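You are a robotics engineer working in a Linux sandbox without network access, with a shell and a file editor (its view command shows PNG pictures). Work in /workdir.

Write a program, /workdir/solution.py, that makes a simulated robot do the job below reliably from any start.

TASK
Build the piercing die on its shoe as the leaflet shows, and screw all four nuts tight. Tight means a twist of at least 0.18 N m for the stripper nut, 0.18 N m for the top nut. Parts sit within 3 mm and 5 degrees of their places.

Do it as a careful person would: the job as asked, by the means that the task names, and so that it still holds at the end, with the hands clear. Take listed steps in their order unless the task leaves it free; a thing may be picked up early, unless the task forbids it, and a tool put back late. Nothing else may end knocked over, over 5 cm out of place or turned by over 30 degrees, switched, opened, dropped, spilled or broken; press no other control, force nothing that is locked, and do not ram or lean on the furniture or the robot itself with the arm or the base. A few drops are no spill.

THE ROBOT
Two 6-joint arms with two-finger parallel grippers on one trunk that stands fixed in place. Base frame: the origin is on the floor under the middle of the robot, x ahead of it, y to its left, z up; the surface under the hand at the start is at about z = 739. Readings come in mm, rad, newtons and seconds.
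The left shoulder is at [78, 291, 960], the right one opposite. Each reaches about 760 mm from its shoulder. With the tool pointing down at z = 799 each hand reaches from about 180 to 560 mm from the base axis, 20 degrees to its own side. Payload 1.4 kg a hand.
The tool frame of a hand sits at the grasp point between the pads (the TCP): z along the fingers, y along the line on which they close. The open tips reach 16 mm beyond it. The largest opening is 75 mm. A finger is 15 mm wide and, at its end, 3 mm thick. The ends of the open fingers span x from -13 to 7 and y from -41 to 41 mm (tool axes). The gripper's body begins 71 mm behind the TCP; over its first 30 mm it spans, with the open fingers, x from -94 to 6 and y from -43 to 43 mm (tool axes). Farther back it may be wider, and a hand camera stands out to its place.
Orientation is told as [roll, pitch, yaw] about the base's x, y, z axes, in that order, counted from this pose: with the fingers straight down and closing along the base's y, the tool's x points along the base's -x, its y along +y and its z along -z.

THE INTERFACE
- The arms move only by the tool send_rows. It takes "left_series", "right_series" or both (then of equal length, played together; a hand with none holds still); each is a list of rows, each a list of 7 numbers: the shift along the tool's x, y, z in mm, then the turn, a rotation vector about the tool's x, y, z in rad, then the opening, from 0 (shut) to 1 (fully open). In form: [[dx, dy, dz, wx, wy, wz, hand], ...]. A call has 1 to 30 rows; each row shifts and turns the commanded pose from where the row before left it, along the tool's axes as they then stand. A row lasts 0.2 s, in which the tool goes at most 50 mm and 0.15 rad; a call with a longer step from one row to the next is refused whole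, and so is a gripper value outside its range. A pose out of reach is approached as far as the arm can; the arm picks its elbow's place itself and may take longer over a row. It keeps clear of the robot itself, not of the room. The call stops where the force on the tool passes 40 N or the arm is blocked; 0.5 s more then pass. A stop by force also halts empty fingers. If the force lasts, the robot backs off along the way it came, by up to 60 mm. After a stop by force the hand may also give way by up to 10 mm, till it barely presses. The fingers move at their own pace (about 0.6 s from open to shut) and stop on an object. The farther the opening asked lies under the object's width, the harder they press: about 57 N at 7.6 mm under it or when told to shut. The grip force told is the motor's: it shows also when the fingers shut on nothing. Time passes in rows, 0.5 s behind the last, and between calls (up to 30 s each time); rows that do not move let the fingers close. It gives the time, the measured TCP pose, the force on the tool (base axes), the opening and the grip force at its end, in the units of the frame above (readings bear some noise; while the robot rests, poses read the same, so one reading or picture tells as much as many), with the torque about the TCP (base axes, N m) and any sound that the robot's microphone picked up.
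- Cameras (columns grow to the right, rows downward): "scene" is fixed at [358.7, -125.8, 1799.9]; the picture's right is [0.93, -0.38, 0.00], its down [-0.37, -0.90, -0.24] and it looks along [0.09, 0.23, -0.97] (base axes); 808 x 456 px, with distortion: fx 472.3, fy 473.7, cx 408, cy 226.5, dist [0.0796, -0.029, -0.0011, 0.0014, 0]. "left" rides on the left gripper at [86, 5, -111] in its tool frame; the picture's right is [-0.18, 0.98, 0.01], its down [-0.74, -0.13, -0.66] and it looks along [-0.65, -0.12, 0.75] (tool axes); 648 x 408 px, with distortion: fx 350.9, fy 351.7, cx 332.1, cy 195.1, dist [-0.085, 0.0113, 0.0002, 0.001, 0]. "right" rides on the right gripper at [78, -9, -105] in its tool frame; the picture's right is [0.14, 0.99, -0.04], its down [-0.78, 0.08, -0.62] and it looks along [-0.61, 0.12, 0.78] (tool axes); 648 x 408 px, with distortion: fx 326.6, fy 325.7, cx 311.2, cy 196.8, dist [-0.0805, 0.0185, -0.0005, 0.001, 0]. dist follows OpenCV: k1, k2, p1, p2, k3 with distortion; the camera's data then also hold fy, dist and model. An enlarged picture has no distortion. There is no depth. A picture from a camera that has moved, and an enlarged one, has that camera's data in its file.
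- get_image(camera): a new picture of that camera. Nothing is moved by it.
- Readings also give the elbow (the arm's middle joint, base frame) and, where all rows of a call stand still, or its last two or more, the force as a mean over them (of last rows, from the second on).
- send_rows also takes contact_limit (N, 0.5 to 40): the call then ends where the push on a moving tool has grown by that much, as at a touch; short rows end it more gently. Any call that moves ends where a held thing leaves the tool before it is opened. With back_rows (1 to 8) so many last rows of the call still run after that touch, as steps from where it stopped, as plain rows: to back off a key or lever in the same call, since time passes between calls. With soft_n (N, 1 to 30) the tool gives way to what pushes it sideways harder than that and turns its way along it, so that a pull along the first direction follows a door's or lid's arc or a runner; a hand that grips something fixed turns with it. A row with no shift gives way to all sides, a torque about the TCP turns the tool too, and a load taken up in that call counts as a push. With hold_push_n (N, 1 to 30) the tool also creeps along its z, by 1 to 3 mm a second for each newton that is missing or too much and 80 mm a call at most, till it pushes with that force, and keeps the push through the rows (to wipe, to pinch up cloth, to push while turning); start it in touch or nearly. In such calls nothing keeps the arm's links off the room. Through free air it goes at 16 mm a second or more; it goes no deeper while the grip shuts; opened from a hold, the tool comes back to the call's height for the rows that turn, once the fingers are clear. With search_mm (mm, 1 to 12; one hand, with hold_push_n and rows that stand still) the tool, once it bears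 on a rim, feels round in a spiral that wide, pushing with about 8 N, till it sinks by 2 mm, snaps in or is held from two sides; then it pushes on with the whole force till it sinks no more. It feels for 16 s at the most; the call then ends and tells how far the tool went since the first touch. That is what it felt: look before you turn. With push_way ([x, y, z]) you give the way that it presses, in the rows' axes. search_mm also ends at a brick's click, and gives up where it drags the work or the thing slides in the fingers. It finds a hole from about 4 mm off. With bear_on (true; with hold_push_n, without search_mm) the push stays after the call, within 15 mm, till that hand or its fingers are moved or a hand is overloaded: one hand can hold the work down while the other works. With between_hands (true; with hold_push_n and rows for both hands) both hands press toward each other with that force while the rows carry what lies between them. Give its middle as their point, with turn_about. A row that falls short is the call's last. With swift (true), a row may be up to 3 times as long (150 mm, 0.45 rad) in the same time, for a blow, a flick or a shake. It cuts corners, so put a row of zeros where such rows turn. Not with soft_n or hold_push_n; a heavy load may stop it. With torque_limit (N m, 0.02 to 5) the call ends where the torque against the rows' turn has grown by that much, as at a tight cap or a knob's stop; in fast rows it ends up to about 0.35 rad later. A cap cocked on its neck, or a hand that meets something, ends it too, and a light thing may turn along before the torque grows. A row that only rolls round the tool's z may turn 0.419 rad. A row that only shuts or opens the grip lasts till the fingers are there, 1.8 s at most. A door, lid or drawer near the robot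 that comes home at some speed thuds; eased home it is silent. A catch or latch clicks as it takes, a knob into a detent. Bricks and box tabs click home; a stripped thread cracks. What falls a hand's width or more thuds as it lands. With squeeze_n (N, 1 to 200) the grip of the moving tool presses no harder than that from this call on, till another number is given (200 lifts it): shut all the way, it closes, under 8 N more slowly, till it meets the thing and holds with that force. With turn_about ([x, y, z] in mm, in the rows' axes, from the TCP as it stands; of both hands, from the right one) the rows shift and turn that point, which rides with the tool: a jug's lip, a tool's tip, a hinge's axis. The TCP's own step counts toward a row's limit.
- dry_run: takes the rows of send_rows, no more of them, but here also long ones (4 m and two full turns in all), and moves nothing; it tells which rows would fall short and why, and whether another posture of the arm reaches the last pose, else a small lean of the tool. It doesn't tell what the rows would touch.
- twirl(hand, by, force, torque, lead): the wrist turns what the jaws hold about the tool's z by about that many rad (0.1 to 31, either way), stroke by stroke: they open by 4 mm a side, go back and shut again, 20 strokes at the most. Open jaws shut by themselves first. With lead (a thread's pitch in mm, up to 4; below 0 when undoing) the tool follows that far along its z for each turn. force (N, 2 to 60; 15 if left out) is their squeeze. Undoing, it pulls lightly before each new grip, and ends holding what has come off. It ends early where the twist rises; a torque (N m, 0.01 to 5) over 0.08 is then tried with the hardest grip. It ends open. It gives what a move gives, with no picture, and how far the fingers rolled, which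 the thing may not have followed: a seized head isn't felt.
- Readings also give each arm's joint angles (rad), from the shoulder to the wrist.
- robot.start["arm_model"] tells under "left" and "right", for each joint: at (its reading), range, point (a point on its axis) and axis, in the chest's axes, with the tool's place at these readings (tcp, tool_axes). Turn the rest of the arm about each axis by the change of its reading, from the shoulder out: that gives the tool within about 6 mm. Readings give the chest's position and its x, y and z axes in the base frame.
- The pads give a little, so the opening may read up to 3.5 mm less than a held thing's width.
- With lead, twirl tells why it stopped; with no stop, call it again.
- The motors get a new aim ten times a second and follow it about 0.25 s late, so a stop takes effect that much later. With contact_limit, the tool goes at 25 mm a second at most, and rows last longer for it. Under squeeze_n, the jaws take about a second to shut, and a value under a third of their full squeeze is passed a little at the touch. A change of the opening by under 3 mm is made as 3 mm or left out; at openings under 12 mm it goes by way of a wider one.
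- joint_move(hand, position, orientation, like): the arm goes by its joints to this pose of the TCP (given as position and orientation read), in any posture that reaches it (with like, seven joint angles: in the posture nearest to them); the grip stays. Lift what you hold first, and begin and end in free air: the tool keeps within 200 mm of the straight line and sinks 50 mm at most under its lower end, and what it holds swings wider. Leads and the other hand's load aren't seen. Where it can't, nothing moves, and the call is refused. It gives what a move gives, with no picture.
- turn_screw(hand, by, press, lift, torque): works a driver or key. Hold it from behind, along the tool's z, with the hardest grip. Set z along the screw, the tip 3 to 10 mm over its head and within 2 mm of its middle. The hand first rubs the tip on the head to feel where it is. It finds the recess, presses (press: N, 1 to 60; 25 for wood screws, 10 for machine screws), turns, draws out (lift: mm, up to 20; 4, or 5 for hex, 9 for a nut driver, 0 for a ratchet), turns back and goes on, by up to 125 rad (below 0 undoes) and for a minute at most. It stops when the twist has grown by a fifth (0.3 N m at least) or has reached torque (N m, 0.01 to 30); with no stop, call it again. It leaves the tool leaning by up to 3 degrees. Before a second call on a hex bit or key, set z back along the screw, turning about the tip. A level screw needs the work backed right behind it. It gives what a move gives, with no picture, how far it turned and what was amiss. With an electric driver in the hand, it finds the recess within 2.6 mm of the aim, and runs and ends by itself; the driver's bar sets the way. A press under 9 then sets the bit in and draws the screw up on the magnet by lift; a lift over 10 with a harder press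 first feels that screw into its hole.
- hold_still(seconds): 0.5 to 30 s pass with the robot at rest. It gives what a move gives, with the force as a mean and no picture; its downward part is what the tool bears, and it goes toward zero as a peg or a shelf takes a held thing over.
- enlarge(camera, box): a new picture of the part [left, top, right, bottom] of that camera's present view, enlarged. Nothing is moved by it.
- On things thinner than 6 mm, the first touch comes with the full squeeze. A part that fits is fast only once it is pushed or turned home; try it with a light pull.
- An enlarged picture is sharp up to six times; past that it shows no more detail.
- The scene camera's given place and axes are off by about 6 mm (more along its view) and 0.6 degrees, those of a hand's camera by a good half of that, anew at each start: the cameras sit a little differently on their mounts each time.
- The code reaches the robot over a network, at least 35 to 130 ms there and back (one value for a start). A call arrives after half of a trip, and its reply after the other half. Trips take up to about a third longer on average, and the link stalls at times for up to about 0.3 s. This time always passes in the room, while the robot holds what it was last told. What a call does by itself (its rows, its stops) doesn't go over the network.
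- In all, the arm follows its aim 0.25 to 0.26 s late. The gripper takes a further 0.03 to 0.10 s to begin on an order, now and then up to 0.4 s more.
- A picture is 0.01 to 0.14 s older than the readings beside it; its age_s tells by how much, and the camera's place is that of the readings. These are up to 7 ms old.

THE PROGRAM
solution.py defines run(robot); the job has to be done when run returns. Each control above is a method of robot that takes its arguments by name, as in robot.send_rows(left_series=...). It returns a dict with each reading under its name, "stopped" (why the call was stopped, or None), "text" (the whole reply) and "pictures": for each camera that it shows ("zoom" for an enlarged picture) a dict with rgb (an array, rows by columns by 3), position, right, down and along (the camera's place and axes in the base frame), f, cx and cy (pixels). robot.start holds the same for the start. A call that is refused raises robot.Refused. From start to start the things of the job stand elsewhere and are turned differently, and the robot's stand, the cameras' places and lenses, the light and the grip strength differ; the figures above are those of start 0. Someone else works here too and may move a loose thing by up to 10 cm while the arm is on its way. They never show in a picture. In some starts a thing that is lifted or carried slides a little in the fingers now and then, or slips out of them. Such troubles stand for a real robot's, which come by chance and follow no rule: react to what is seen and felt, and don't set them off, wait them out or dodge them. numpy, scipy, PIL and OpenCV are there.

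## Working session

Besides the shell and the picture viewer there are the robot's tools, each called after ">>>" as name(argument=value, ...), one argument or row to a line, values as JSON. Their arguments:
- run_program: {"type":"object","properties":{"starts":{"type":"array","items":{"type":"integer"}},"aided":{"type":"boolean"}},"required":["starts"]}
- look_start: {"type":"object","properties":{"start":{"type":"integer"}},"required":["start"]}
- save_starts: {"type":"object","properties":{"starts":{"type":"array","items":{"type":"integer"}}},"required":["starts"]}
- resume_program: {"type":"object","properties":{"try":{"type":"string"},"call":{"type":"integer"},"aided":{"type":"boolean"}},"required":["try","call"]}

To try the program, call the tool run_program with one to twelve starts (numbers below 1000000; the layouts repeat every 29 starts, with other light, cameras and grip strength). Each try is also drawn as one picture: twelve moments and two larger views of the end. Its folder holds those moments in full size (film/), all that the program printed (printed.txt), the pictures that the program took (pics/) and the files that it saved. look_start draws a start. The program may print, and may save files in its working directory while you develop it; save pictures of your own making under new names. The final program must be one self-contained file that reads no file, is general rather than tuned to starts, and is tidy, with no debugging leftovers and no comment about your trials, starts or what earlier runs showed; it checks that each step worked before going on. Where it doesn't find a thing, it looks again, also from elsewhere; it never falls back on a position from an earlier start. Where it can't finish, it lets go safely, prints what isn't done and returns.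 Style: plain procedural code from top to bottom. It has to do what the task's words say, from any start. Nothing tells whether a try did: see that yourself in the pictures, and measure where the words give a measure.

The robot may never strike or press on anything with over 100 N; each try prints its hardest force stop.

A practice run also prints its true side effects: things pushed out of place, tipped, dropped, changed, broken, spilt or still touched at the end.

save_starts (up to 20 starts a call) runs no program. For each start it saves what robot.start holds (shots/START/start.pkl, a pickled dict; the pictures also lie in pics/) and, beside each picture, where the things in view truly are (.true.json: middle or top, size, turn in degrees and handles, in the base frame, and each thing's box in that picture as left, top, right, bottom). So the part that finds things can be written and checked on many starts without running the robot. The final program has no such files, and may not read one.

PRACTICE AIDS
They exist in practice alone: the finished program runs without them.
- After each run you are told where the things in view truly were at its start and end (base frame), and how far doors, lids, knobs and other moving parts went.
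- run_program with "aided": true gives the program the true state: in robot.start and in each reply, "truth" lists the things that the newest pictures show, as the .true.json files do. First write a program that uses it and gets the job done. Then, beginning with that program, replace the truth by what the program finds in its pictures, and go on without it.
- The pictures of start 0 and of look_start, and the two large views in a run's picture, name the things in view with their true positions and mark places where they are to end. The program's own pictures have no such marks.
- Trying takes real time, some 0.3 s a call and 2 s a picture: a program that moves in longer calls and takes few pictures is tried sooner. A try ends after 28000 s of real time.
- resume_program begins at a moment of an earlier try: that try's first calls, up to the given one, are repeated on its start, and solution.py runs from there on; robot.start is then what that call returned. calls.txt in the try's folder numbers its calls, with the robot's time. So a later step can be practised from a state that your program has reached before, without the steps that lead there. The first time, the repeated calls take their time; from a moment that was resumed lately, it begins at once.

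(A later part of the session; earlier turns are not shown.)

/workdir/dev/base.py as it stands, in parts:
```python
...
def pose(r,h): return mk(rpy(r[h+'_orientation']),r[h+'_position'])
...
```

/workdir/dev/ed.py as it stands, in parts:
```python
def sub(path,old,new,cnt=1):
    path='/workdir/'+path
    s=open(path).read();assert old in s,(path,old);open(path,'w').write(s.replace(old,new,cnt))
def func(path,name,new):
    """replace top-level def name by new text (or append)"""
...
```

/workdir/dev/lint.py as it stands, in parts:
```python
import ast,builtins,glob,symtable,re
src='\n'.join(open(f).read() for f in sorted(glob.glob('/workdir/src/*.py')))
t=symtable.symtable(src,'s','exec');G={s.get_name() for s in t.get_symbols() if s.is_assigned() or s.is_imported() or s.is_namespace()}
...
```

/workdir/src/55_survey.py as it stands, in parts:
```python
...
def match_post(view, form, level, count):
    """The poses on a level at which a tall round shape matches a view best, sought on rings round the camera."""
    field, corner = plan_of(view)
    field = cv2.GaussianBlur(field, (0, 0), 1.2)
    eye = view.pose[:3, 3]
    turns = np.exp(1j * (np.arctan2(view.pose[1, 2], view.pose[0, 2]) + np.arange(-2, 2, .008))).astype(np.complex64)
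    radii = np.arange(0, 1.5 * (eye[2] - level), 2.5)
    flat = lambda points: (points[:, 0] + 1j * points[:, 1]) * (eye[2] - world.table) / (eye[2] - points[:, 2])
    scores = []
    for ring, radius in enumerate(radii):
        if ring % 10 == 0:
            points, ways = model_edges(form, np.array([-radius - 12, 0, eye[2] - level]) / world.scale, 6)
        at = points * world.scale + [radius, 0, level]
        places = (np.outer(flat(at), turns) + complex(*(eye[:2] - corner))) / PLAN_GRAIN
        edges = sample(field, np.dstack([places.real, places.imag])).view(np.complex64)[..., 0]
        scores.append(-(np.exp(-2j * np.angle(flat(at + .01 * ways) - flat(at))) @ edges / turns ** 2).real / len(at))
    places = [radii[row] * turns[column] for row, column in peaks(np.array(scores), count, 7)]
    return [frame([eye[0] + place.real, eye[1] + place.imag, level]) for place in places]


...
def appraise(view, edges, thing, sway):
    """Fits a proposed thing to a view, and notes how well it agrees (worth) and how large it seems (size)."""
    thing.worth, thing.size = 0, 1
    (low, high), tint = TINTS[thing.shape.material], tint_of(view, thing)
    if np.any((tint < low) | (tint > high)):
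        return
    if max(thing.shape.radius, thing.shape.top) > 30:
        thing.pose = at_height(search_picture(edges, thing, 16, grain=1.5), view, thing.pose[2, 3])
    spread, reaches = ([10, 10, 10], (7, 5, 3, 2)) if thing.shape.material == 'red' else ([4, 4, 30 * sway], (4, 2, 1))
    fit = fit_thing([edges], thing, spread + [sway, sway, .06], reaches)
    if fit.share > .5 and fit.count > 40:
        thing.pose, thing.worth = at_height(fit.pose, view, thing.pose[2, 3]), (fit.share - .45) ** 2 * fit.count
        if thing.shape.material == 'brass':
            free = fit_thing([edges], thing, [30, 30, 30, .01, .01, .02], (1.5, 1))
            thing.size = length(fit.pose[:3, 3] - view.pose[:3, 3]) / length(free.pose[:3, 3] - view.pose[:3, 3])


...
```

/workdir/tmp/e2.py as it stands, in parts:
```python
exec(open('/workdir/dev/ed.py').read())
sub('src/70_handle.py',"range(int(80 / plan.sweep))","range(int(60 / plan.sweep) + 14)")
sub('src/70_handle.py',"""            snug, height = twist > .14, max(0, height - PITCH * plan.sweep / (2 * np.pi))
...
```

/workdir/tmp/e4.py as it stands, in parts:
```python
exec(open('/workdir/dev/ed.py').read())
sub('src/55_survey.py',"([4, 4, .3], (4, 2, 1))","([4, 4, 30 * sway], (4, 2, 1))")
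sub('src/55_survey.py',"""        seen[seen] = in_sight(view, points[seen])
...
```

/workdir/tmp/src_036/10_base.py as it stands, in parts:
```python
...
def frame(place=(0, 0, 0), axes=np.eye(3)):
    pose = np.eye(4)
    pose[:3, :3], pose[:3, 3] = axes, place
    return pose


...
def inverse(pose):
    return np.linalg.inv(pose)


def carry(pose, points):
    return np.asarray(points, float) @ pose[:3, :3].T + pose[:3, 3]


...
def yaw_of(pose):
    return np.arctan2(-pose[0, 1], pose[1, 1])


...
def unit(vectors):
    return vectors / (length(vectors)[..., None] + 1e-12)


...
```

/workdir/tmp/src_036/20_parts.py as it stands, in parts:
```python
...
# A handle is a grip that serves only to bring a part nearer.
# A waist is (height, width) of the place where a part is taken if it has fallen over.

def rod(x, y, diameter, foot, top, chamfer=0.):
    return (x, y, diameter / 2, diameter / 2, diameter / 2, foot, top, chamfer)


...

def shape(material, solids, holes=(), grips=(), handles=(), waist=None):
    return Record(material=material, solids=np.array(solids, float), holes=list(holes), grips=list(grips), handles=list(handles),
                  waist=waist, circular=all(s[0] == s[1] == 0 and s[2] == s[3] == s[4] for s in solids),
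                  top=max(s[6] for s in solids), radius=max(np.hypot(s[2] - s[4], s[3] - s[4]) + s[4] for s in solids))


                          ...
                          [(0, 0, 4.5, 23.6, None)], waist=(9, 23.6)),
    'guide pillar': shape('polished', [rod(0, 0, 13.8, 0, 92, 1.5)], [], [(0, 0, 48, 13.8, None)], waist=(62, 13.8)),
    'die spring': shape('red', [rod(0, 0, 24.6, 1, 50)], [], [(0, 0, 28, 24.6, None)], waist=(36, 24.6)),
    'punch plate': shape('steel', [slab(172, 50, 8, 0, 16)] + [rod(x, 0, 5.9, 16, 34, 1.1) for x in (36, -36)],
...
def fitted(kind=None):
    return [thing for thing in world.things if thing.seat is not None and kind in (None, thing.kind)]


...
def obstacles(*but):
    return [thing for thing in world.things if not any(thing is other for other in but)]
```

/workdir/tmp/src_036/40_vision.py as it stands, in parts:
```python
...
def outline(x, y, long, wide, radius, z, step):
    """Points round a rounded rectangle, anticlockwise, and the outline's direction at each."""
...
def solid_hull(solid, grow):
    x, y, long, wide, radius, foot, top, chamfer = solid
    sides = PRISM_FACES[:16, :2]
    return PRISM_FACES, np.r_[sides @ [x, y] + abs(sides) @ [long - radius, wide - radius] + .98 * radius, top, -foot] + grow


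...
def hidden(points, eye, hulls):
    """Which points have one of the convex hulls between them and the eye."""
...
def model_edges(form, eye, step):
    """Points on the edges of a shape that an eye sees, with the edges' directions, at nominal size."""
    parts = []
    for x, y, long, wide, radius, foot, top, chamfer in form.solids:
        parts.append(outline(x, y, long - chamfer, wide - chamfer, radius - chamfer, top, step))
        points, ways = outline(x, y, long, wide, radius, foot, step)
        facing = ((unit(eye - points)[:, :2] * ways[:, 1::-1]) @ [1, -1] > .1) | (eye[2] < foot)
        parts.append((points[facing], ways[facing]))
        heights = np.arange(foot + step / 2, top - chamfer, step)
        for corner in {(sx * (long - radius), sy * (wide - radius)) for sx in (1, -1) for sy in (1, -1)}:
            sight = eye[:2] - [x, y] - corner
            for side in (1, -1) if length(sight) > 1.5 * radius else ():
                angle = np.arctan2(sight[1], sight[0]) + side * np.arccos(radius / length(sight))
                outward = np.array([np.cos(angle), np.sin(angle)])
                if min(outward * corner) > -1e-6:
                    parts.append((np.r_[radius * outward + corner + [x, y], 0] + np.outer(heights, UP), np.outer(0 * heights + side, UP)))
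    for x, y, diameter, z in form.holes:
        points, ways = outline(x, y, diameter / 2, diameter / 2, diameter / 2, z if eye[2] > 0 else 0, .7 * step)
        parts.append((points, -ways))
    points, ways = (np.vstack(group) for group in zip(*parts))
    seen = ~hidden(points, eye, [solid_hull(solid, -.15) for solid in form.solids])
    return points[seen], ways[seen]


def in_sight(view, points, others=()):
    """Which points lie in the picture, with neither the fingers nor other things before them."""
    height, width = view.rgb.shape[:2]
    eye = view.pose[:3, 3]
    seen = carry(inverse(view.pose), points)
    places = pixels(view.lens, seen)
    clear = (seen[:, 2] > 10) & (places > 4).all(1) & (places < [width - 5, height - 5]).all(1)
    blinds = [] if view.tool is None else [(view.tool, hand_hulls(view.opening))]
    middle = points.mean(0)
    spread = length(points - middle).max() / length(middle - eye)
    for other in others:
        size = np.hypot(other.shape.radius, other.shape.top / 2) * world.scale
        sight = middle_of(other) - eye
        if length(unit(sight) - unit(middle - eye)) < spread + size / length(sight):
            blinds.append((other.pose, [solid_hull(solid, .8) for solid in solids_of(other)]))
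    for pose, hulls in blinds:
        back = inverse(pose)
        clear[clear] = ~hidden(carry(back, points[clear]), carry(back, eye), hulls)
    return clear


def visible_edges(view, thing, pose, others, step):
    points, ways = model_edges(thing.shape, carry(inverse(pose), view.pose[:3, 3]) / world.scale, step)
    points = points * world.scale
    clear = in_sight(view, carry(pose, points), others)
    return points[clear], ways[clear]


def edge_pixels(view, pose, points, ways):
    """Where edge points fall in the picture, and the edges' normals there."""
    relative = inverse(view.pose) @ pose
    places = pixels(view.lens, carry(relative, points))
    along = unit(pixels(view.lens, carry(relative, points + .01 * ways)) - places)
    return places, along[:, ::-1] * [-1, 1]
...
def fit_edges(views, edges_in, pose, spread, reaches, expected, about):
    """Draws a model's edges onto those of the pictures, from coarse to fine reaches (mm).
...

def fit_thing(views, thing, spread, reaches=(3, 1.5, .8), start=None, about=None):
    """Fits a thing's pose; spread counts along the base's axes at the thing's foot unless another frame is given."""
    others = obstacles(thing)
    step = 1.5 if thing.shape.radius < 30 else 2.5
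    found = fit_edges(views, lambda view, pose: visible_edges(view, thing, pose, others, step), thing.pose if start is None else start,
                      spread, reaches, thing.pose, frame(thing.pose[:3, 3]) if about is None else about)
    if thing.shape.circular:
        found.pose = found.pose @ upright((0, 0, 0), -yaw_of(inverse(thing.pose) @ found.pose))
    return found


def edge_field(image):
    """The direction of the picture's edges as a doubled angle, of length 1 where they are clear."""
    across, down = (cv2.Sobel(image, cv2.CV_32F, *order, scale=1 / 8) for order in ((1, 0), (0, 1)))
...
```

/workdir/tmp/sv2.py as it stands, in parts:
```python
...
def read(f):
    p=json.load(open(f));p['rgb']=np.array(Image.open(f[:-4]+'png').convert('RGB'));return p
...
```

View /workdir/tmp/a.png

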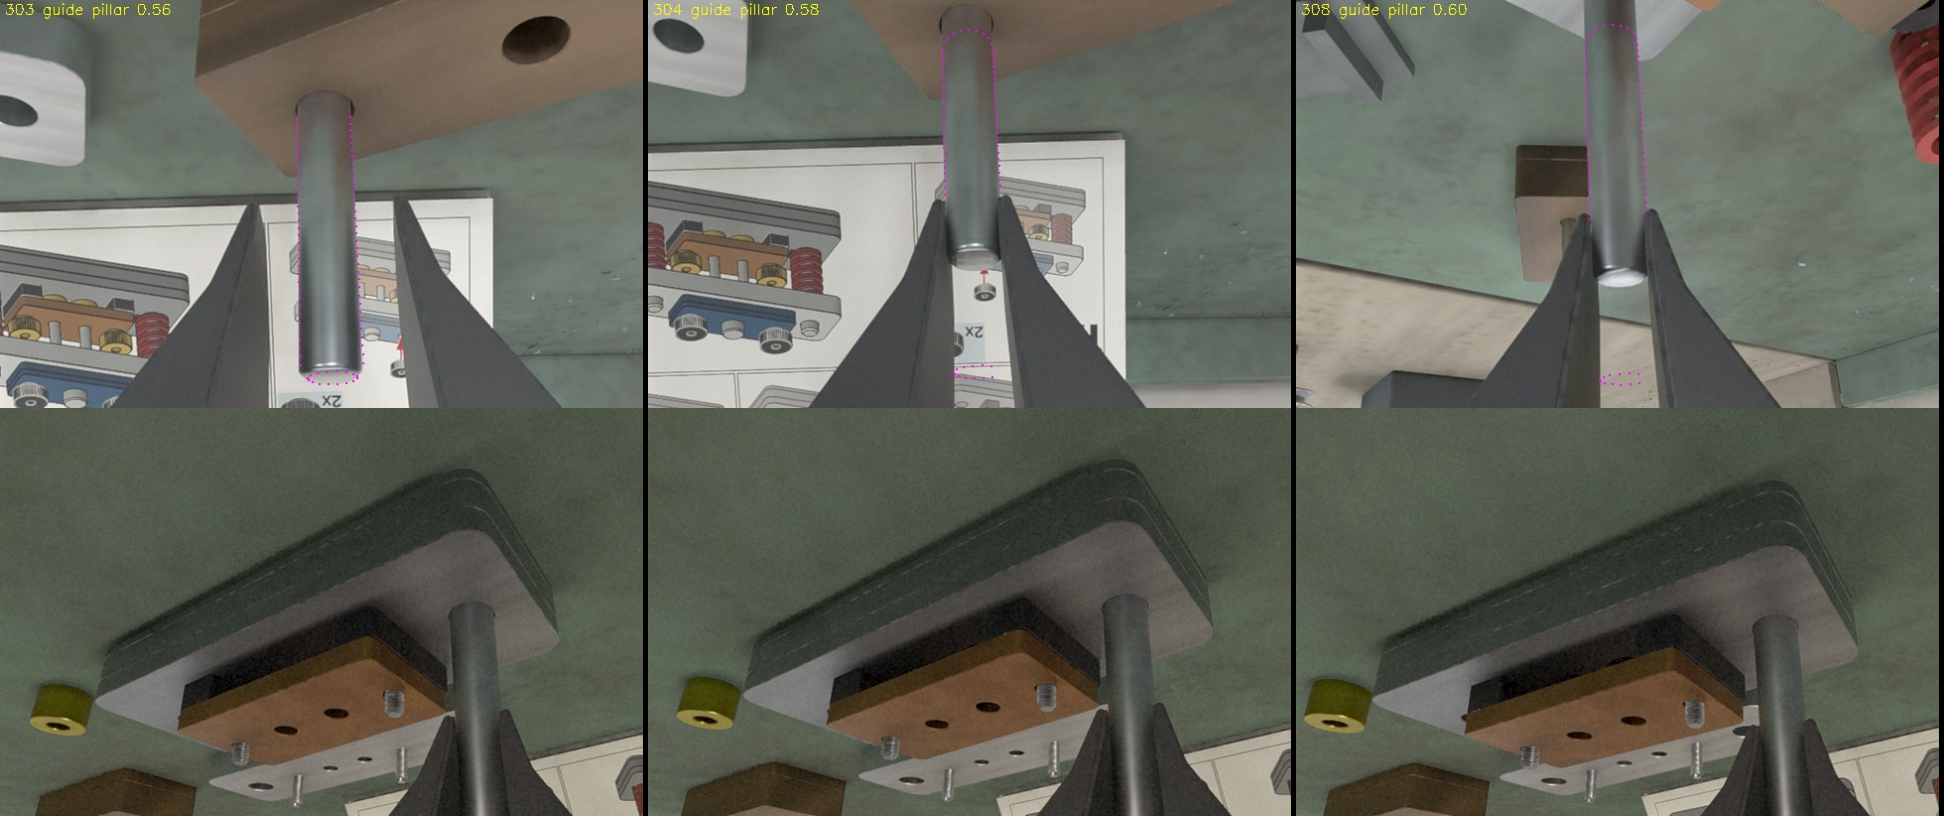

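```bash
cd /workdir && python3 - <<'E'
import re,glob
for d in sorted(glob.glob('runs/036*')):
    on=0;o=[]
    for l in open(d+'/log.txt'):
        if 'FIT' in l:
            if o: print(d[-7:],' '.join(o)[:420])
            on='pillar' in l;o=[]
        if not on: continue
        if 'GRIP' in l: o.append(l.split()[-1])
        m=re.search(r'axis \[(.*)\] push (.*)',l)
        if m: o.append('%s/%.0fN'%(m[1].split()[2],float(m[2])))
        m=re.search(r'bear \d+ (\d+) ([-\d.]+)',l)
        if m: o.append('B%s'%m[1])
        m=re.search(r'height ([-\d.]+)',l)
        if m: o.append('H%s'%m[1])
E
```

```text
start10 t30) -18.2/0N -12.8/0N B10 -8.6/11N B18 -8.1/21N B28 -7.3/19N -6.7/7N B10 -6.6/17N B28 -5.5/19N -0.6/7N B18 -1./19N H0.38
start10 t45) -26.5/0N -18.1/9N -18.7/11N -9.3/-0N B10 -1.9/11N B18 -1.3/18N
start10 t10) -0.4/9N B18 -1.8/20N B28 -3.4/16N -2.1/9N B18 -2.4/19N B28 0.3/20N H0.18
start11 t5) -25.2/0N -19.8/12N -13.6/-0N B10 -3.9/12N B18 -3.2/20N B28 -3./19N -2.6/10N B18 -1.2/20N H1.85
start11 t5) -26.1/0N -6.8/-0N B10 1.4/18N H1.01
start13 t30) -25.2/0N -12.6/4N B10 -11.9/14N B18 -10.2/16N B28 -8.4/21N -7.8/11N B18 -3.6/21N B28 -1.1/19N H4.33 H3.65
start13 t0) -29.1/0N -9.6/0N B10 1.3/13N H-0.42
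start13 t20) -27.5/0N -12.1/0N B10 -11.4/21N B28 -9.6/17N -8.5/13N B18 -5.9/20N B28 -0.7/17N H0.26
start14 t35) -27.9/0N -9.9/-0N B10 -0.8/10N H0.41
start14 t40) -24.3/0N -10.5/1N B10 0.3/10N H0.39
start15 t15) -23.4/0N -15.8/13N -8.1/1N B10 -5.3/12N B18 -1.6/21N H0.62
start15 t15) -22.7/0N -15.6/15N -9.8/1N B10 -5.7/17N B28 2.1/14N H0.07
start17 t35) -31.9/0N -11.6/1N B10 -11.6/15N B28 -30.4/0N -12./-1N B10 -11.5/15N B18 -10.9/16N B28 -32.8/0N -10./-0N B10 -5.4/10N B18 -1./21N H0.62
start17 t40) -21.1/0N -10.9/-0N B10 1./11N H2.28
start19 t5) -25.1/0N -8.7/1N B10 -3.4/13N B18 -3.1/14N B28 -1./15N H8.88 H13.27
start19 t5) -0.6/10N B18 -2.1/11N B28 -2.4/18N -2.6/10N B18 -2.2/21N B28 -2.1/16N -3.6/12N B18 -3.9/11N B28 -3.9/15N -4.7/8N B18 -3./20N B28 -3.4/15N -3.3/15N B28 -2.1/13N H1.36
start19 t5) -25.2/0N -14.5/25N -9.6/0N B10 3.2/2N H1.31
_start2 t35) -27.6/0N -10.9/-0N B10 -6.8/10N B18 -5.4/21N B28 -2.7/18N 0.6/7N B18 0.5/18N H0.29
_start2 t40) -25.9/0N -19.6/11N -19.9/12N -18.3/11N -17.8/12N -16.7/11N -17.3/11N -16.9/11N -17.7/11N -18.9/8N -19.2/10N -19.2/9N -19.2/7N -19.2/9N -19.1/10N -19./10N -17.1/7N B10 -4.2/12N B18 -4.1/18N B28 -4.9/16N -4.1/1N -10.5/7N -6./5N -7.3/8N -27.7/0N -19.9/6N -18.2/7N -16.3/6N B10 -2.5/11N B18 -2.4/14N B28 -2.6/8N -2.4/4N B10 -2.6/12N B18 -2.4/19N B28 -2.8/8N -2.3/8N B18 -2.4/16N B28 -2.4/11N -7.3/8N B18 -2.7/19N B28 -2
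_start4 t20) -21.6/0N -9.5/1N B10 -6.1/13N B18 -3.3/13N B28 -1.2/16N H0.57
_start4 t20) -30.4/0N -10.2/7N B10 -8.9/20N B28 -7.7/16N -7.3/14N B18 -3.2/15N B28 -0.6/16N H0.47
_start7 t15) -28.5/0N -6.7/-0N B10 -1.3/11N H0.57
_start7 t15) -24.2/0N -9.1/-0N B10 -6.4/14N B18 -0.2/5N H0.98
_start8 t20) -25.4/0N -12.7/7N -14.5/11N -15./13N -16./15N -16./11N -15.9/12N -16./9N -16./9N -15.9/11N -14.8/11N -15.1/10N -14./11N -13./11N B18 -12.7/20N B28 -11.5/18N -14.7/10N -14.2/10N -14.7/11N -15.1/10N -15./7N -15.1/12N -14.7/11N -20.6/0N -12.9/8N -13.4/7N -13.6/10N -13.6/10N -13.8/10N -14./11N -14.1/12N -13.9/11N -13.9/10N -14.2/11N -14.2/7N -14.1/12N -14.5/12N -14.2/9N -15.5/11N -14.7/9N -14./11N -13.9/9N -13.8/9N 
_start8 t5)
_start8 t45)
_start8 t15) -23.2/0N -8./-1N B10 -2.8/10N B18 -1.8/19N B28 -1./18N H1.08
```

```bash
cd /workdir; cat > solution.py <<'E'
def run(robot):
    def show():
        tr=robot.get_image(camera='left').get('truth',[])
        tr=tr if isinstance(tr,list) else sum(tr.values(),[])
        print([(t['name'],t['foot_top_z'],t.get('tilt')) for t in tr if t['name'] in('guide pillar','die shoe')])
    show()
    robot.send_rows(left_series=[[0,0,0,0,0,0,20/75]]*4)
    show()
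    robot.hold_still(seconds=1)
    show()
E
```

```text
(no output)
```

>>> resume_program(
  try="036_start17",
  call=253,
  aided=true,
)

```text
start 17: the program ran to its end; ended at 358 s after 5 calls; force stops 0; side effects: the hand isn't clear of ds pillar; picture: runs/037_start17/film.png
truly, at the start (base frame, mm): die shoe middle [566.0, -8.0, 757.0], turned 86.0 degrees; stripper plate middle [419.0, -225.0, 754.0], turned -7.0 degrees; punch plate middle [649.0, -75.0, 750.0], turned -96.0 degrees; backing plate middle [575.0, 169.0, 743.0], turned -63.0 degrees; die button middle [345.0, 112.0, 741.0], turned -92.0 degrees; strip guide middle [428.0, 204.0, 739.0], turned -156.0 degrees; guide pillar middle [676.0, 218.0, 788.0], turned 57.0 degrees; die spring middle [517.0, 230.0, 758.0], turned 76.0 degrees; headed punch middle [616.0, -234.0, 771.0], turned -144.0 degrees; die button middle [533.0, -137.0, 741.0], turned -97.0 degrees; strip guide middle [514.0, -260.0, 739.0], turned 178.0 degrees; guide pillar middle [666.0, 165.0, 788.0], turned 70.0 degrees; die spring middle [336.0, -147.0, 758.0], turned -145.0 degrees; headed punch middle [612.0, -284.0, 771.0], turned -66.0 degrees; stripper nut middle [470.0, 344.0, 740.0], turned 89.0 degrees; top nut middle [401.0, 132.0, 740.0], turned 130.0 degrees
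truly, at the end (base frame, mm): die shoe middle [566.0, -8.0, 757.0], turned 86.0 degrees; stripper plate middle [566.0, -9.0, 770.0], turned 86.0 degrees; punch plate middle [649.0, -75.0, 750.0], turned -96.0 degrees; backing plate middle [575.0, 169.0, 743.0], turned -63.0 degrees; die button middle [345.0, 112.0, 741.0], turned -92.0 degrees; strip guide middle [569.0, 28.0, 761.0], turned -94.0 degrees; guide pillar middle [677.0, 218.0, 788.0], turned 57.0 degrees; die spring middle [517.0, 230.0, 758.0], turned 76.0 degrees; headed punch middle [616.0, -234.0, 771.0], turned -144.0 degrees; die button middle [533.0, -137.0, 741.0], turned -97.0 degrees; strip guide middle [563.0, -45.0, 761.0], turned -94.0 degrees; guide pillar middle [571.0, 58.0, 784.0], turned 60.0 degrees; die spring middle [336.0, -147.0, 758.0], turned -145.0 degrees; headed punch middle [612.0, -284.0, 771.0], turned -66.0 degrees; stripper nut middle [470.0, 344.0, 740.0], turned 89.0 degrees; top nut middle [401.0, 132.0, 740.0], turned 130.0 degrees
[('die shoe', [733.0, 782.0], 0), ('guide pillar', [741.0, 834.0], 0), ('guide pillar', [747.0, 841.0], 3)]
[('die shoe', [733.0, 782.0], 0), ('guide pillar', [741.0, 834.0], 0), ('guide pillar', [737.0, 830.0], 0)]
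[('die shoe', [733.0, 782.0], 0), ('guide pillar', [741.0, 834.0], 0), ('guide pillar', [737.0, 830.0], 0)]
```

```bash
cd /workdir; awk -F'[][ ]' '$2>=474 && $2<=493' runs/036_start10/log.txt | cut -c1-210; awk -F'[][ ]' '$2>=476 && $2<=491' runs/036_start17/log.txt | cut -c1-210;  awk -F'[][ ]' '$2>=450 && $2<=458' runs/036_start19/log.txt | cut -c1-210
```

```text
[474 628]    travel right (270,-430,952 y-29 t9) miss [-1.   0.3 -0.  -0.2 -0.4 -0.1]
[475 633]    travel left (678,126,814 y-10 t45) miss [-1.3 -1.4  3.9 -0.2  0.1 -0.2]
[476 633]    fit [230] die spring share 0.41 112 d [ 1.1   1.   -6.16  0.   -0.   -0.  ]
[476 633]    fit [231] die spring share 0.46 118 d [ 2.78  0.61 -3.49  0.   -0.   -0.  ]
[476 633]    fit [232] die spring share 0.4 112 d [ 1.31  0.95 -6.24  0.   -0.   -0.  ]
[479 637]    steer 3 [ 1.9 -1.5  1.3 -0.4 -0.2  0.3]
[480 637]    fit [233] die spring share 0.33 112 d [-1.47 -3.76 -3.17  0.    0.    0.  ]
[480 637] RAISE grip_part Missing die spring at locate 61
[481 637] TRUTH die spring [([682.0, 104.0, 757.0], 0), ([497.0, -51.0, 779.0], 0)]
[481 637] SEEK die spring die spring(689,125,-3.5 y0 l0)
[482 639]    travel left (585,157,887 y-10 t25) miss [ 0.4  1.1 -1.  -0.  -0.1  0.2]
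[483 639] lying [] 234
[484 641]    travel left (585,157,887 y-10 t25) miss [ 0.3 -0.3  0.4 -0.  -0.1 -0.3]
[485 641] lying [] 235
[486 644]    travel left (581,260,887 y-0 t25) miss [-2.2  1.1 -3.4 -0.1  0.3 -0.3]
[487 644] lying [] 236
[488 647]    travel left (541,240,887 y-10 t15) miss [ 3.4 -1.   0.2 -0.1 -0.7  0.1]
[489 647] lying [] 237
[490 651]    travel left (513,99,887 y-10 t15) miss [ 0.8 -2.2  0.2  0.  -0.2  0.1]
[491 651] lying [] 238
[492 657]   ! send_rows None {'heard': 'thud'}
[492 657]    travel left (270,430,952 y29 t9) miss [-0.3 -1.9  2.5  0.   0.   0.1]
[493 661]    travel right (546,-65,887 y20 t30) miss [ 1.2  1.1 -0.1  0.1 -0.1  0. ]
[476 675]    fit [252] shoe share 0.73 97 d [ 0.84 -0.92  1.84  0.29  0.18  0.25]
[476 675]    fit [253] shoe share 0.38 115 d [-2.35 -1.81  6.37 -0.9   0.12 -0.43]
[476 675]    fit [254] shoe share 0.48 96 d [ 3.83 -0.6  -1.2  -0.15 -0.8  -0.05]
[477 675]    height 1.69 255
[477 675] DONE die spring 66 wall 1769
[477 675] CHECKPOINT 7 call 477
[477 675] FIT die spring -66
[477 675] GRIP die spring(340,-141,0.0 y0 l0) right cost 2.69 take (341,-145,768 y100 t30) give (561,-67,789 y26 t30)
[478 680]    travel left (270,430,954 y29 t9) miss [-0.4 -0.9 -0.4 -0.1 -0.2  0.2]
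[479 685]    travel right (341,-145,818 y100 t30) miss [ 0.3 -0.4 -0.6 -0.3  0.4 -0.8]
[480 685]    fit [256] die spring share 0.4 140 d [-2.9   0.67 -6.72 -0.    0.   -0.  ]
[480 685]    fit [257] die spring share 0.4 140 d [-2.9   0.69 -6.73 -0.    0.   -0.  ]
[480 685]    fit [258] die spring share 0.39 140 d [-2.87  0.58 -6.63 -0.    0.   -0.  ]
[481 687]    steer 1 [ 0.1  0.7 -0.8  0.1 -0.4  0.7]
[482 687]    fit [259] die spring share 0.36 140 d [-1.9   2.08  0.71 -0.    0.   -0.  ]
[482 687] RAISE grip_part Missing die spring at locate 61
[483 687] TRUTH die spring [([575.0, 55.0, 781.0], 0), ([336.0, -147.0, 758.0], 0)]
[483 687] SEEK die spring die spring(337,-140,-6.7 y0 l0)
[484 692]    travel right (332,-157,889 y20 t0) miss [-0.1  1.6 -0.7  0.1  0.   0.2]
[485 692] lying [] 260
[486 696]    travel right (448,-162,889 y20 t5) miss [-0.7  0.6 -2.   0.1  0.1 -0.2]
[487 696] lying [] 261
[488 701]    travel right (368,-42,889 y20 t5) miss [-0.2  0.4 -2.   0.  -0.1  0.2]
[489 701] cand die spring (589,69,26.4 y25 l89) w43 s1.000 (669,107,12.2 y-155 l89) w22 s1.000 (580,65,14.1 y-0 l2) w3 s1.000
[489 701] lying ['die spring(669,107,12.2 y-155 l89)'] 262
[490 707]   ! send_rows None {'heard': 'thud'}
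[490 707]    travel right (270,-430,954 y-29 t9) miss [ 0.5 -1.3  2.5 -0.1 -0.   0. ]
[491 712]    travel left (619,108,809 y-10 t35) miss [-0.5 -0.3 -1.5 -0.3  0.1 -0.1]
[450 611] cand die spring (239,271,13.2 y0 l1) w21 s1.000 (240,265,-0.0 y0 l1) w14 s1.000
[450 611] lying ['die spring(240,265,-0.0 y0 l1)'] 232
[451 615]    travel left (240,260,848 y-100 t5) miss [-0.5  1.3 -0.1  0.3  0.1  0.5]
[452 615] cand die spring (235,243,20.9 y0 l11) w23 s1.000 (233,230,-0.1 y-1 l13) w23 s1.000 (235,238,13.2 y-0 l12) w21 s1.000 (234,238,11.6 y-91 l117) w1 s1.000 (236,251,32.5 y-92 l117) w0 s1.000
[452 615] lying ['die spring(233,230,-0.1 y-1 l13)'] 233
[453 618]    travel left (237,236,905 y-80 t0) miss [ 0.   0.  -1.1 -0.1 -0.2 -0.4]
[454 618] cand die spring (240,205,38.9 y-0 l1) w27 s1.000 (241,195,20.9 y-0 l1) w17 s1.000 (236,233,92.2 y0 l1) w15 s1.000
[454 618] lying [] 234
[455 624]    travel left (323,291,905 y10 t5) miss [-0.4 -0.3  0.3  0.   0.1 -0.2]
[456 624] cand die spring (382,297,15.1 y-0 l2) w1 s1.000 (391,298,-0.0 y-0 l2) w1 s1.000
[456 624] lying [] 235
[457 629]   ! send_rows None {'heard': 'thud'}
[457 629]    travel left (270,430,970 y29 t9) miss [-0.7  0.3  0.4  0.1 -0.2  0.2]
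[458 633]    travel right (308,-375,905 y70 t0) miss [-0.2  0.  -0.4  0.   0.  -0.6]
```

```bash
cd /workdir && python3 dev/sh.py 4 036_start10 234 036_start17 260 262 036_start19 233
```

```text
(no output)
```

View /workdir/tmp/a.png

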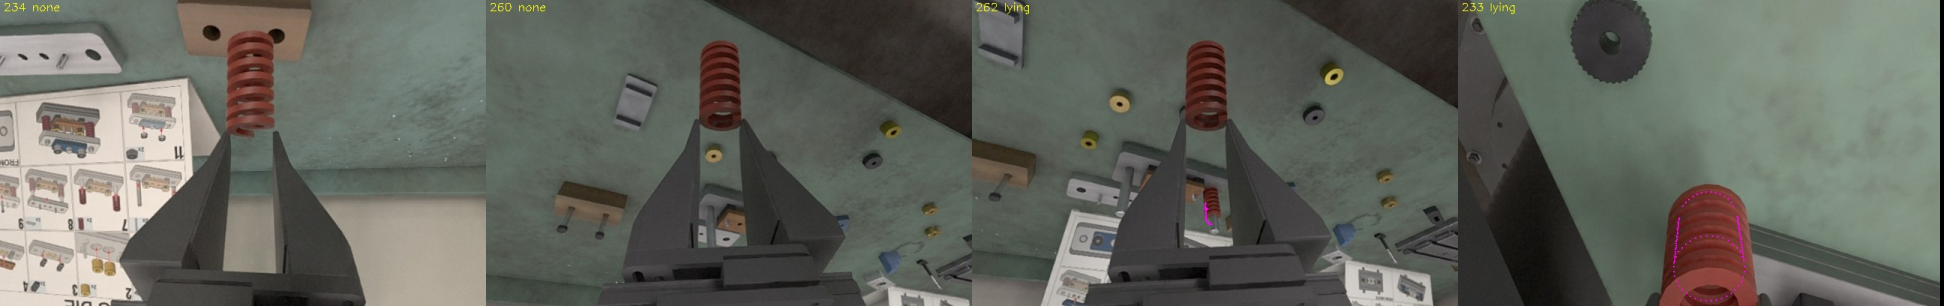

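```bash
cd /workdir && cat dev/ed.py && cat > tmp/e1.py <<'E'
exec(open('/workdir/dev/ed.py').read())
P,V,S,H,J=['/workdir/src/'+n for n in('20_parts.py','40_vision.py','55_survey.py','70_handle.py','80_job.py')]
sub(P,"""# A waist is (height, width) of the place where a part is taken if it has fallen over.
""","""# A waist is (height, width) of the place where a part is taken if it has fallen over.
# A plain shape shows no edges but its outline. A shape with a pitch is wound like a spring.
""")
sub(P,"""def shape(material, solids, holes=(), grips=(), handles=(), waist=None):
    return Record(material=material, solids=np.array(solids, float), holes=list(holes), grips=list(grips), handles=list(handles),
                  waist=waist, circular=""","""def shape(material, solids, holes=(), grips=(), handles=(), waist=None, plain=False, pitch=0.):
    return Record(material=material, solids=np.array(solids, float), holes=list(holes), grips=list(grips), handles=list(handles),
                  waist=waist, plain=plain, pitch=pitch, circular=""")
sub(P,"waist=(62, 13.8)),","waist=(62, 13.8), plain=True),")
sub(P,"[rod(0, 0, 24.6, 1, 50)], [], [(0, 0, 28, 24.6, None)], waist=(36, 24.6)),","[rod(0, 0, 24.6, 0, 50)], [], [(0, 0, 28, 24.6, None)], waist=(36, 24.6), plain=True, pitch=6.7),")
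sub(V,"""        parts.append(outline(x, y, long - chamfer, wide - chamfer, radius - chamfer, top, step))
        points, ways = outline(x, y, long, wide, radius, foot, step)
        facing = ((unit(eye - points)[:, :2] * ways[:, 1::-1]) @ [1, -1] > .1) | (eye[2] < foot)
        parts.append((points[facing], ways[facing]))
""","""        points, ways = outline(x, y, long, wide, radius, foot, step)
        outward = np.cross(ways, UP)
        facing = (unit(eye - points) * outward).sum(1) > .1
        if form.plain:
            rim = points + (top - chamfer) * UP
            rim += chamfer * (UP - outward) * (((eye - rim) * (UP + outward)).sum(1) < 0)[:, None]
            upper, lower = facing != (eye[2] > top), facing != (eye[2] < foot)
            parts.append((rim[upper], ways[upper]))
        else:
            lower = facing | (eye[2] < foot)
            parts.append(outline(x, y, long - chamfer, wide - chamfer, radius - chamfer, top, step))
        parts.append((points[lower], ways[lower]))
""")
sub(V,"""    seen = ~hidden(points, eye, [solid_hull(solid, -.15) for solid in form.solids])
    return""","""    seen = ~hidden(points, eye, [solid_hull(solid, -.15) for solid in form.solids])
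    points[:, 2] += form.pitch * (np.arctan2(points[:, 1], points[:, 0]) / (2 * np.pi) % 1 - points[:, 2] / form.top)
    return""")
sub(V,"""    for pose, hulls in blinds:
        back = inverse(pose)
        clear[clear] = ~hidden(carry(back, points[clear]), carry(back, eye), hulls)
""","""    for pose, hulls in blinds:
        back = inverse(pose)
        ends = points if pose is view.tool else points + 3 * unit(eye - points)     # a thing is not hidden by what it stands on
        clear[clear] = ~hidden(carry(back, ends[clear]), carry(back, eye), hulls)
""")
func(V,'visible_edges','''def visible_edges(view, thing, pose, others, step):
    """Points on the edges that a view shows of a thing, and their directions. Where little of the shoe shows, parts on it help."""
    points, ways = model_edges(thing.shape, carry(inverse(pose), view.pose[:3, 3]) / world.scale, step)
    points = points * world.scale
    clear = in_sight(view, carry(pose, points), others)
    points, ways = points[clear], ways[clear]
    if thing is world.shoe and len(points) * step < 300:
        for part in fitted('stripper plate') + fitted('guide pillar'):
            more, along = visible_edges(view, part, part.pose, obstacles(part), step)
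            points, ways = np.vstack([points, carry(part.seat, more)]), np.vstack([ways, along @ part.seat[:3, :3].T])
    return points, ways
''')
func(V,'fit_thing','''def fit_thing(views, thing, spread, reaches=(3, 1.5, .8), start=None, about=None):
    """Fits a thing's pose; spread counts along the base's axes at the thing's foot unless another frame is given."""
    others = obstacles(thing)
    step = 1.5 if thing.shape.radius < 30 else 2.5
    start, about = thing.pose if start is None else start, frame(thing.pose[:3, 3]) if about is None else about
    turns, reaches = (np.arange(10) * np.pi / 5, (6, 3, 1.3)) if thing.shape.pitch else ([0], reaches)
    fits = [fit_edges(views, lambda view, pose: visible_edges(view, thing, pose, others, step), start @ turn, spread, reaches, thing.pose @ turn, about)
            for turn in (upright((0, 0, 0), yaw) for yaw in turns)]
    found = max(fits, key=lambda fit: fit.share)
    if thing.shape.circular:
        found.pose = found.pose @ upright((0, 0, 0), -yaw_of(inverse(thing.pose) @ found.pose))
    return found
''')
sub(S,"radii = np.arange(0, 1.5 * (eye[2] - level), 2.5)","radii = np.arange(0, max(1.5 * (eye[2] - level), 50), 2.5)")
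E
python3 tmp/e1.py; sed -n '/^def start_up/,$p' src/50_calib.py src/30_arm.py | head -30; grep -B12 "Error\|error:" runs/036_start13/log.txt | cut -c1-200 | head -40
```

```text
def sub(path,old,new,cnt=1):
    path='/workdir/'+path
    s=open(path).read();assert old in s,(path,old);open(path,'w').write(s.replace(old,new,cnt))
def func(path,name,new):
    """replace top-level def name by new text (or append)"""
    import re
    path='/workdir/'+path;s=open(path).read()
    m=re.search(r'^def %s\(.*?(?=^\S|\Z)'%name,s[:],re.S|re.M)
    if m:
        i=m.start();j=re.search(r'^[^\s)]',s[i+1+s[i:].index('\n'):],re.M);j=len(s) if j is None else i+1+s[i:].index('\n')+j.start()
        s=s[:i]+(new.strip('\n')+('\n\n\n' if j<len(s) else '\n') if new else '')+s[j:]
    else: s=s.rstrip('\n')+'\n\n\n'+new.strip('\n')+'\n'
    open(path,'w').write(s)
def start_up(robot):
    cv2.setNumThreads(1)
    vars(world).update(robot=robot, scale=1., table=739., sightings=[], bench=np.full(16, 1e3), chance=np.random.default_rng(0), variety=0.)
    world.shoe = new_thing('shoe', frame([450, 0, world.table]))
    world.shoe.seat = frame()
    world.things = [world.shoe]
    for hand in HANDS:
        arms[hand] = Record(hand=hand, offset=np.zeros(6), mount_error=np.zeros(6), held=None, grip=FULL_OPENING, fingers=None, tare=0.,
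                            greys=[np.ones(3)])
    take_readings(robot.start)
    for hand, arm in arms.items():
        picture = robot.start['pictures'][hand]
        view = make_view(picture)
        arm.command = arm.reading
        arm.aim, arm.lens, arm.distortion, arm.picture_size = arm.pose, view.lens, picture['dist'], view.rgb.shape[:2]
        arm.mount = arm.told_mount = inverse(arm.reading) @ view.pose


def other_arm(arm):
    return arms[HANDS[arm.hand == 'left']]


def bearing(arm, place):
    return np.arctan2(*(place - SHOULDERS[arm.hand])[1::-1])


def viewpoint(arm, place, yaw, tilt, height):
    """The tool's pose, so high over a place, from which its camera sees the place clear of the fingers."""
    axes = tool_axes(yaw, tilt)
    window = np.array([40., 0., 16.])
    for thing in merged(proposals(view, kind, [(lean, height) for lean in leans for height in heights], sway)):
                        ~~~~~~~~~^^^^^^^^^^^^^^^^^^^^^^^^^^^^^^^^^^^^^^^^^^^^^^^^^^^^^^^^^^^^^^^^^^^^^^^^^^^^
  File "<string>", line 84, in f
  File "/workdir/tmp/src_036/55_survey.py", line 130, in proposals
    for pose in match_post(edges, form, height, 4) if post else match_face(edges, form, lean, height, 8):
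                ~~~~~~~~~~^^^^^^^^^^^^^^^^^^^^^^^^
  File "/workdir/tmp/src_036/55_survey.py", line 86, in match_post
    edges = sample(field, np.dstack([places.real, places.imag])).view(np.complex64)[..., 0]
            ~~~~~~^^^^^^^^^^^^^^^^^^^^^^^^^^^^^^^^^^^^^^^^^^^^^^
  File "/workdir/tmp/src_036/40_vision.py", line 34, in sample
    return cv2.remap(image, places.astype(np.float32), None, cv2.INTER_LINEAR, borderMode=cv2.BORDER_REPLICATE)
           ~~~~~~~~~^^^^^^^^^^^^^^^^^^^^^^^^^^^^^^^^^^^^^^^^^^^^^^^^^^^^^^^^^^^^^^^^^^^^^^^^^^^^^^^^^^^^^^^^^^^
cv2.error: OpenCV(4.12.0) /io/opencv/modules/imgproc/src/imgwarp.cpp:1703: error: (-215:Assertion failed) !_map1.empty() in function 'remap'Traceback (most recent call last):
  File "/workdir/tmp/e1.py", line 3, in <module>
    sub(P,"""# A waist is (height, width) of the place where a part is taken if it has fallen over.
    ~~~^^^^^^^^^^^^^^^^^^^^^^^^^^^^^^^^^^^^^^^^^^^^^^^^^^^^^^^^^^^^^^^^^^^^^^^^^^^^^^^^^^^^^^^^^^^^
    ""","""# A waist is (height, width) of the place where a part is taken if it has fallen over.
    ^^^^^^^^^^^^^^^^^^^^^^^^^^^^^^^^^^^^^^^^^^^^^^^^^^^^^^^^^^^^^^^^^^^^^^^^^^^^^^^^^^^^^^^^^^^^^
    # A plain shape shows no edges but its outline. A shape with a pitch is wound like a spring.
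    ^^^^^^^^^^^^^^^^^^^^^^^^^^^^^^^^^^^^^^^^^^^^^^^^^^^^^^^^^^^^^^^^^^^^^^^^^^^^^^^^^^^^^^^^^^^^
    """)
    ^^^^
  File "<string>", line 3, in sub
FileNotFoundError: [Errno 2] No such file or directory: '/workdir//workdir/src/20_parts.py'
```

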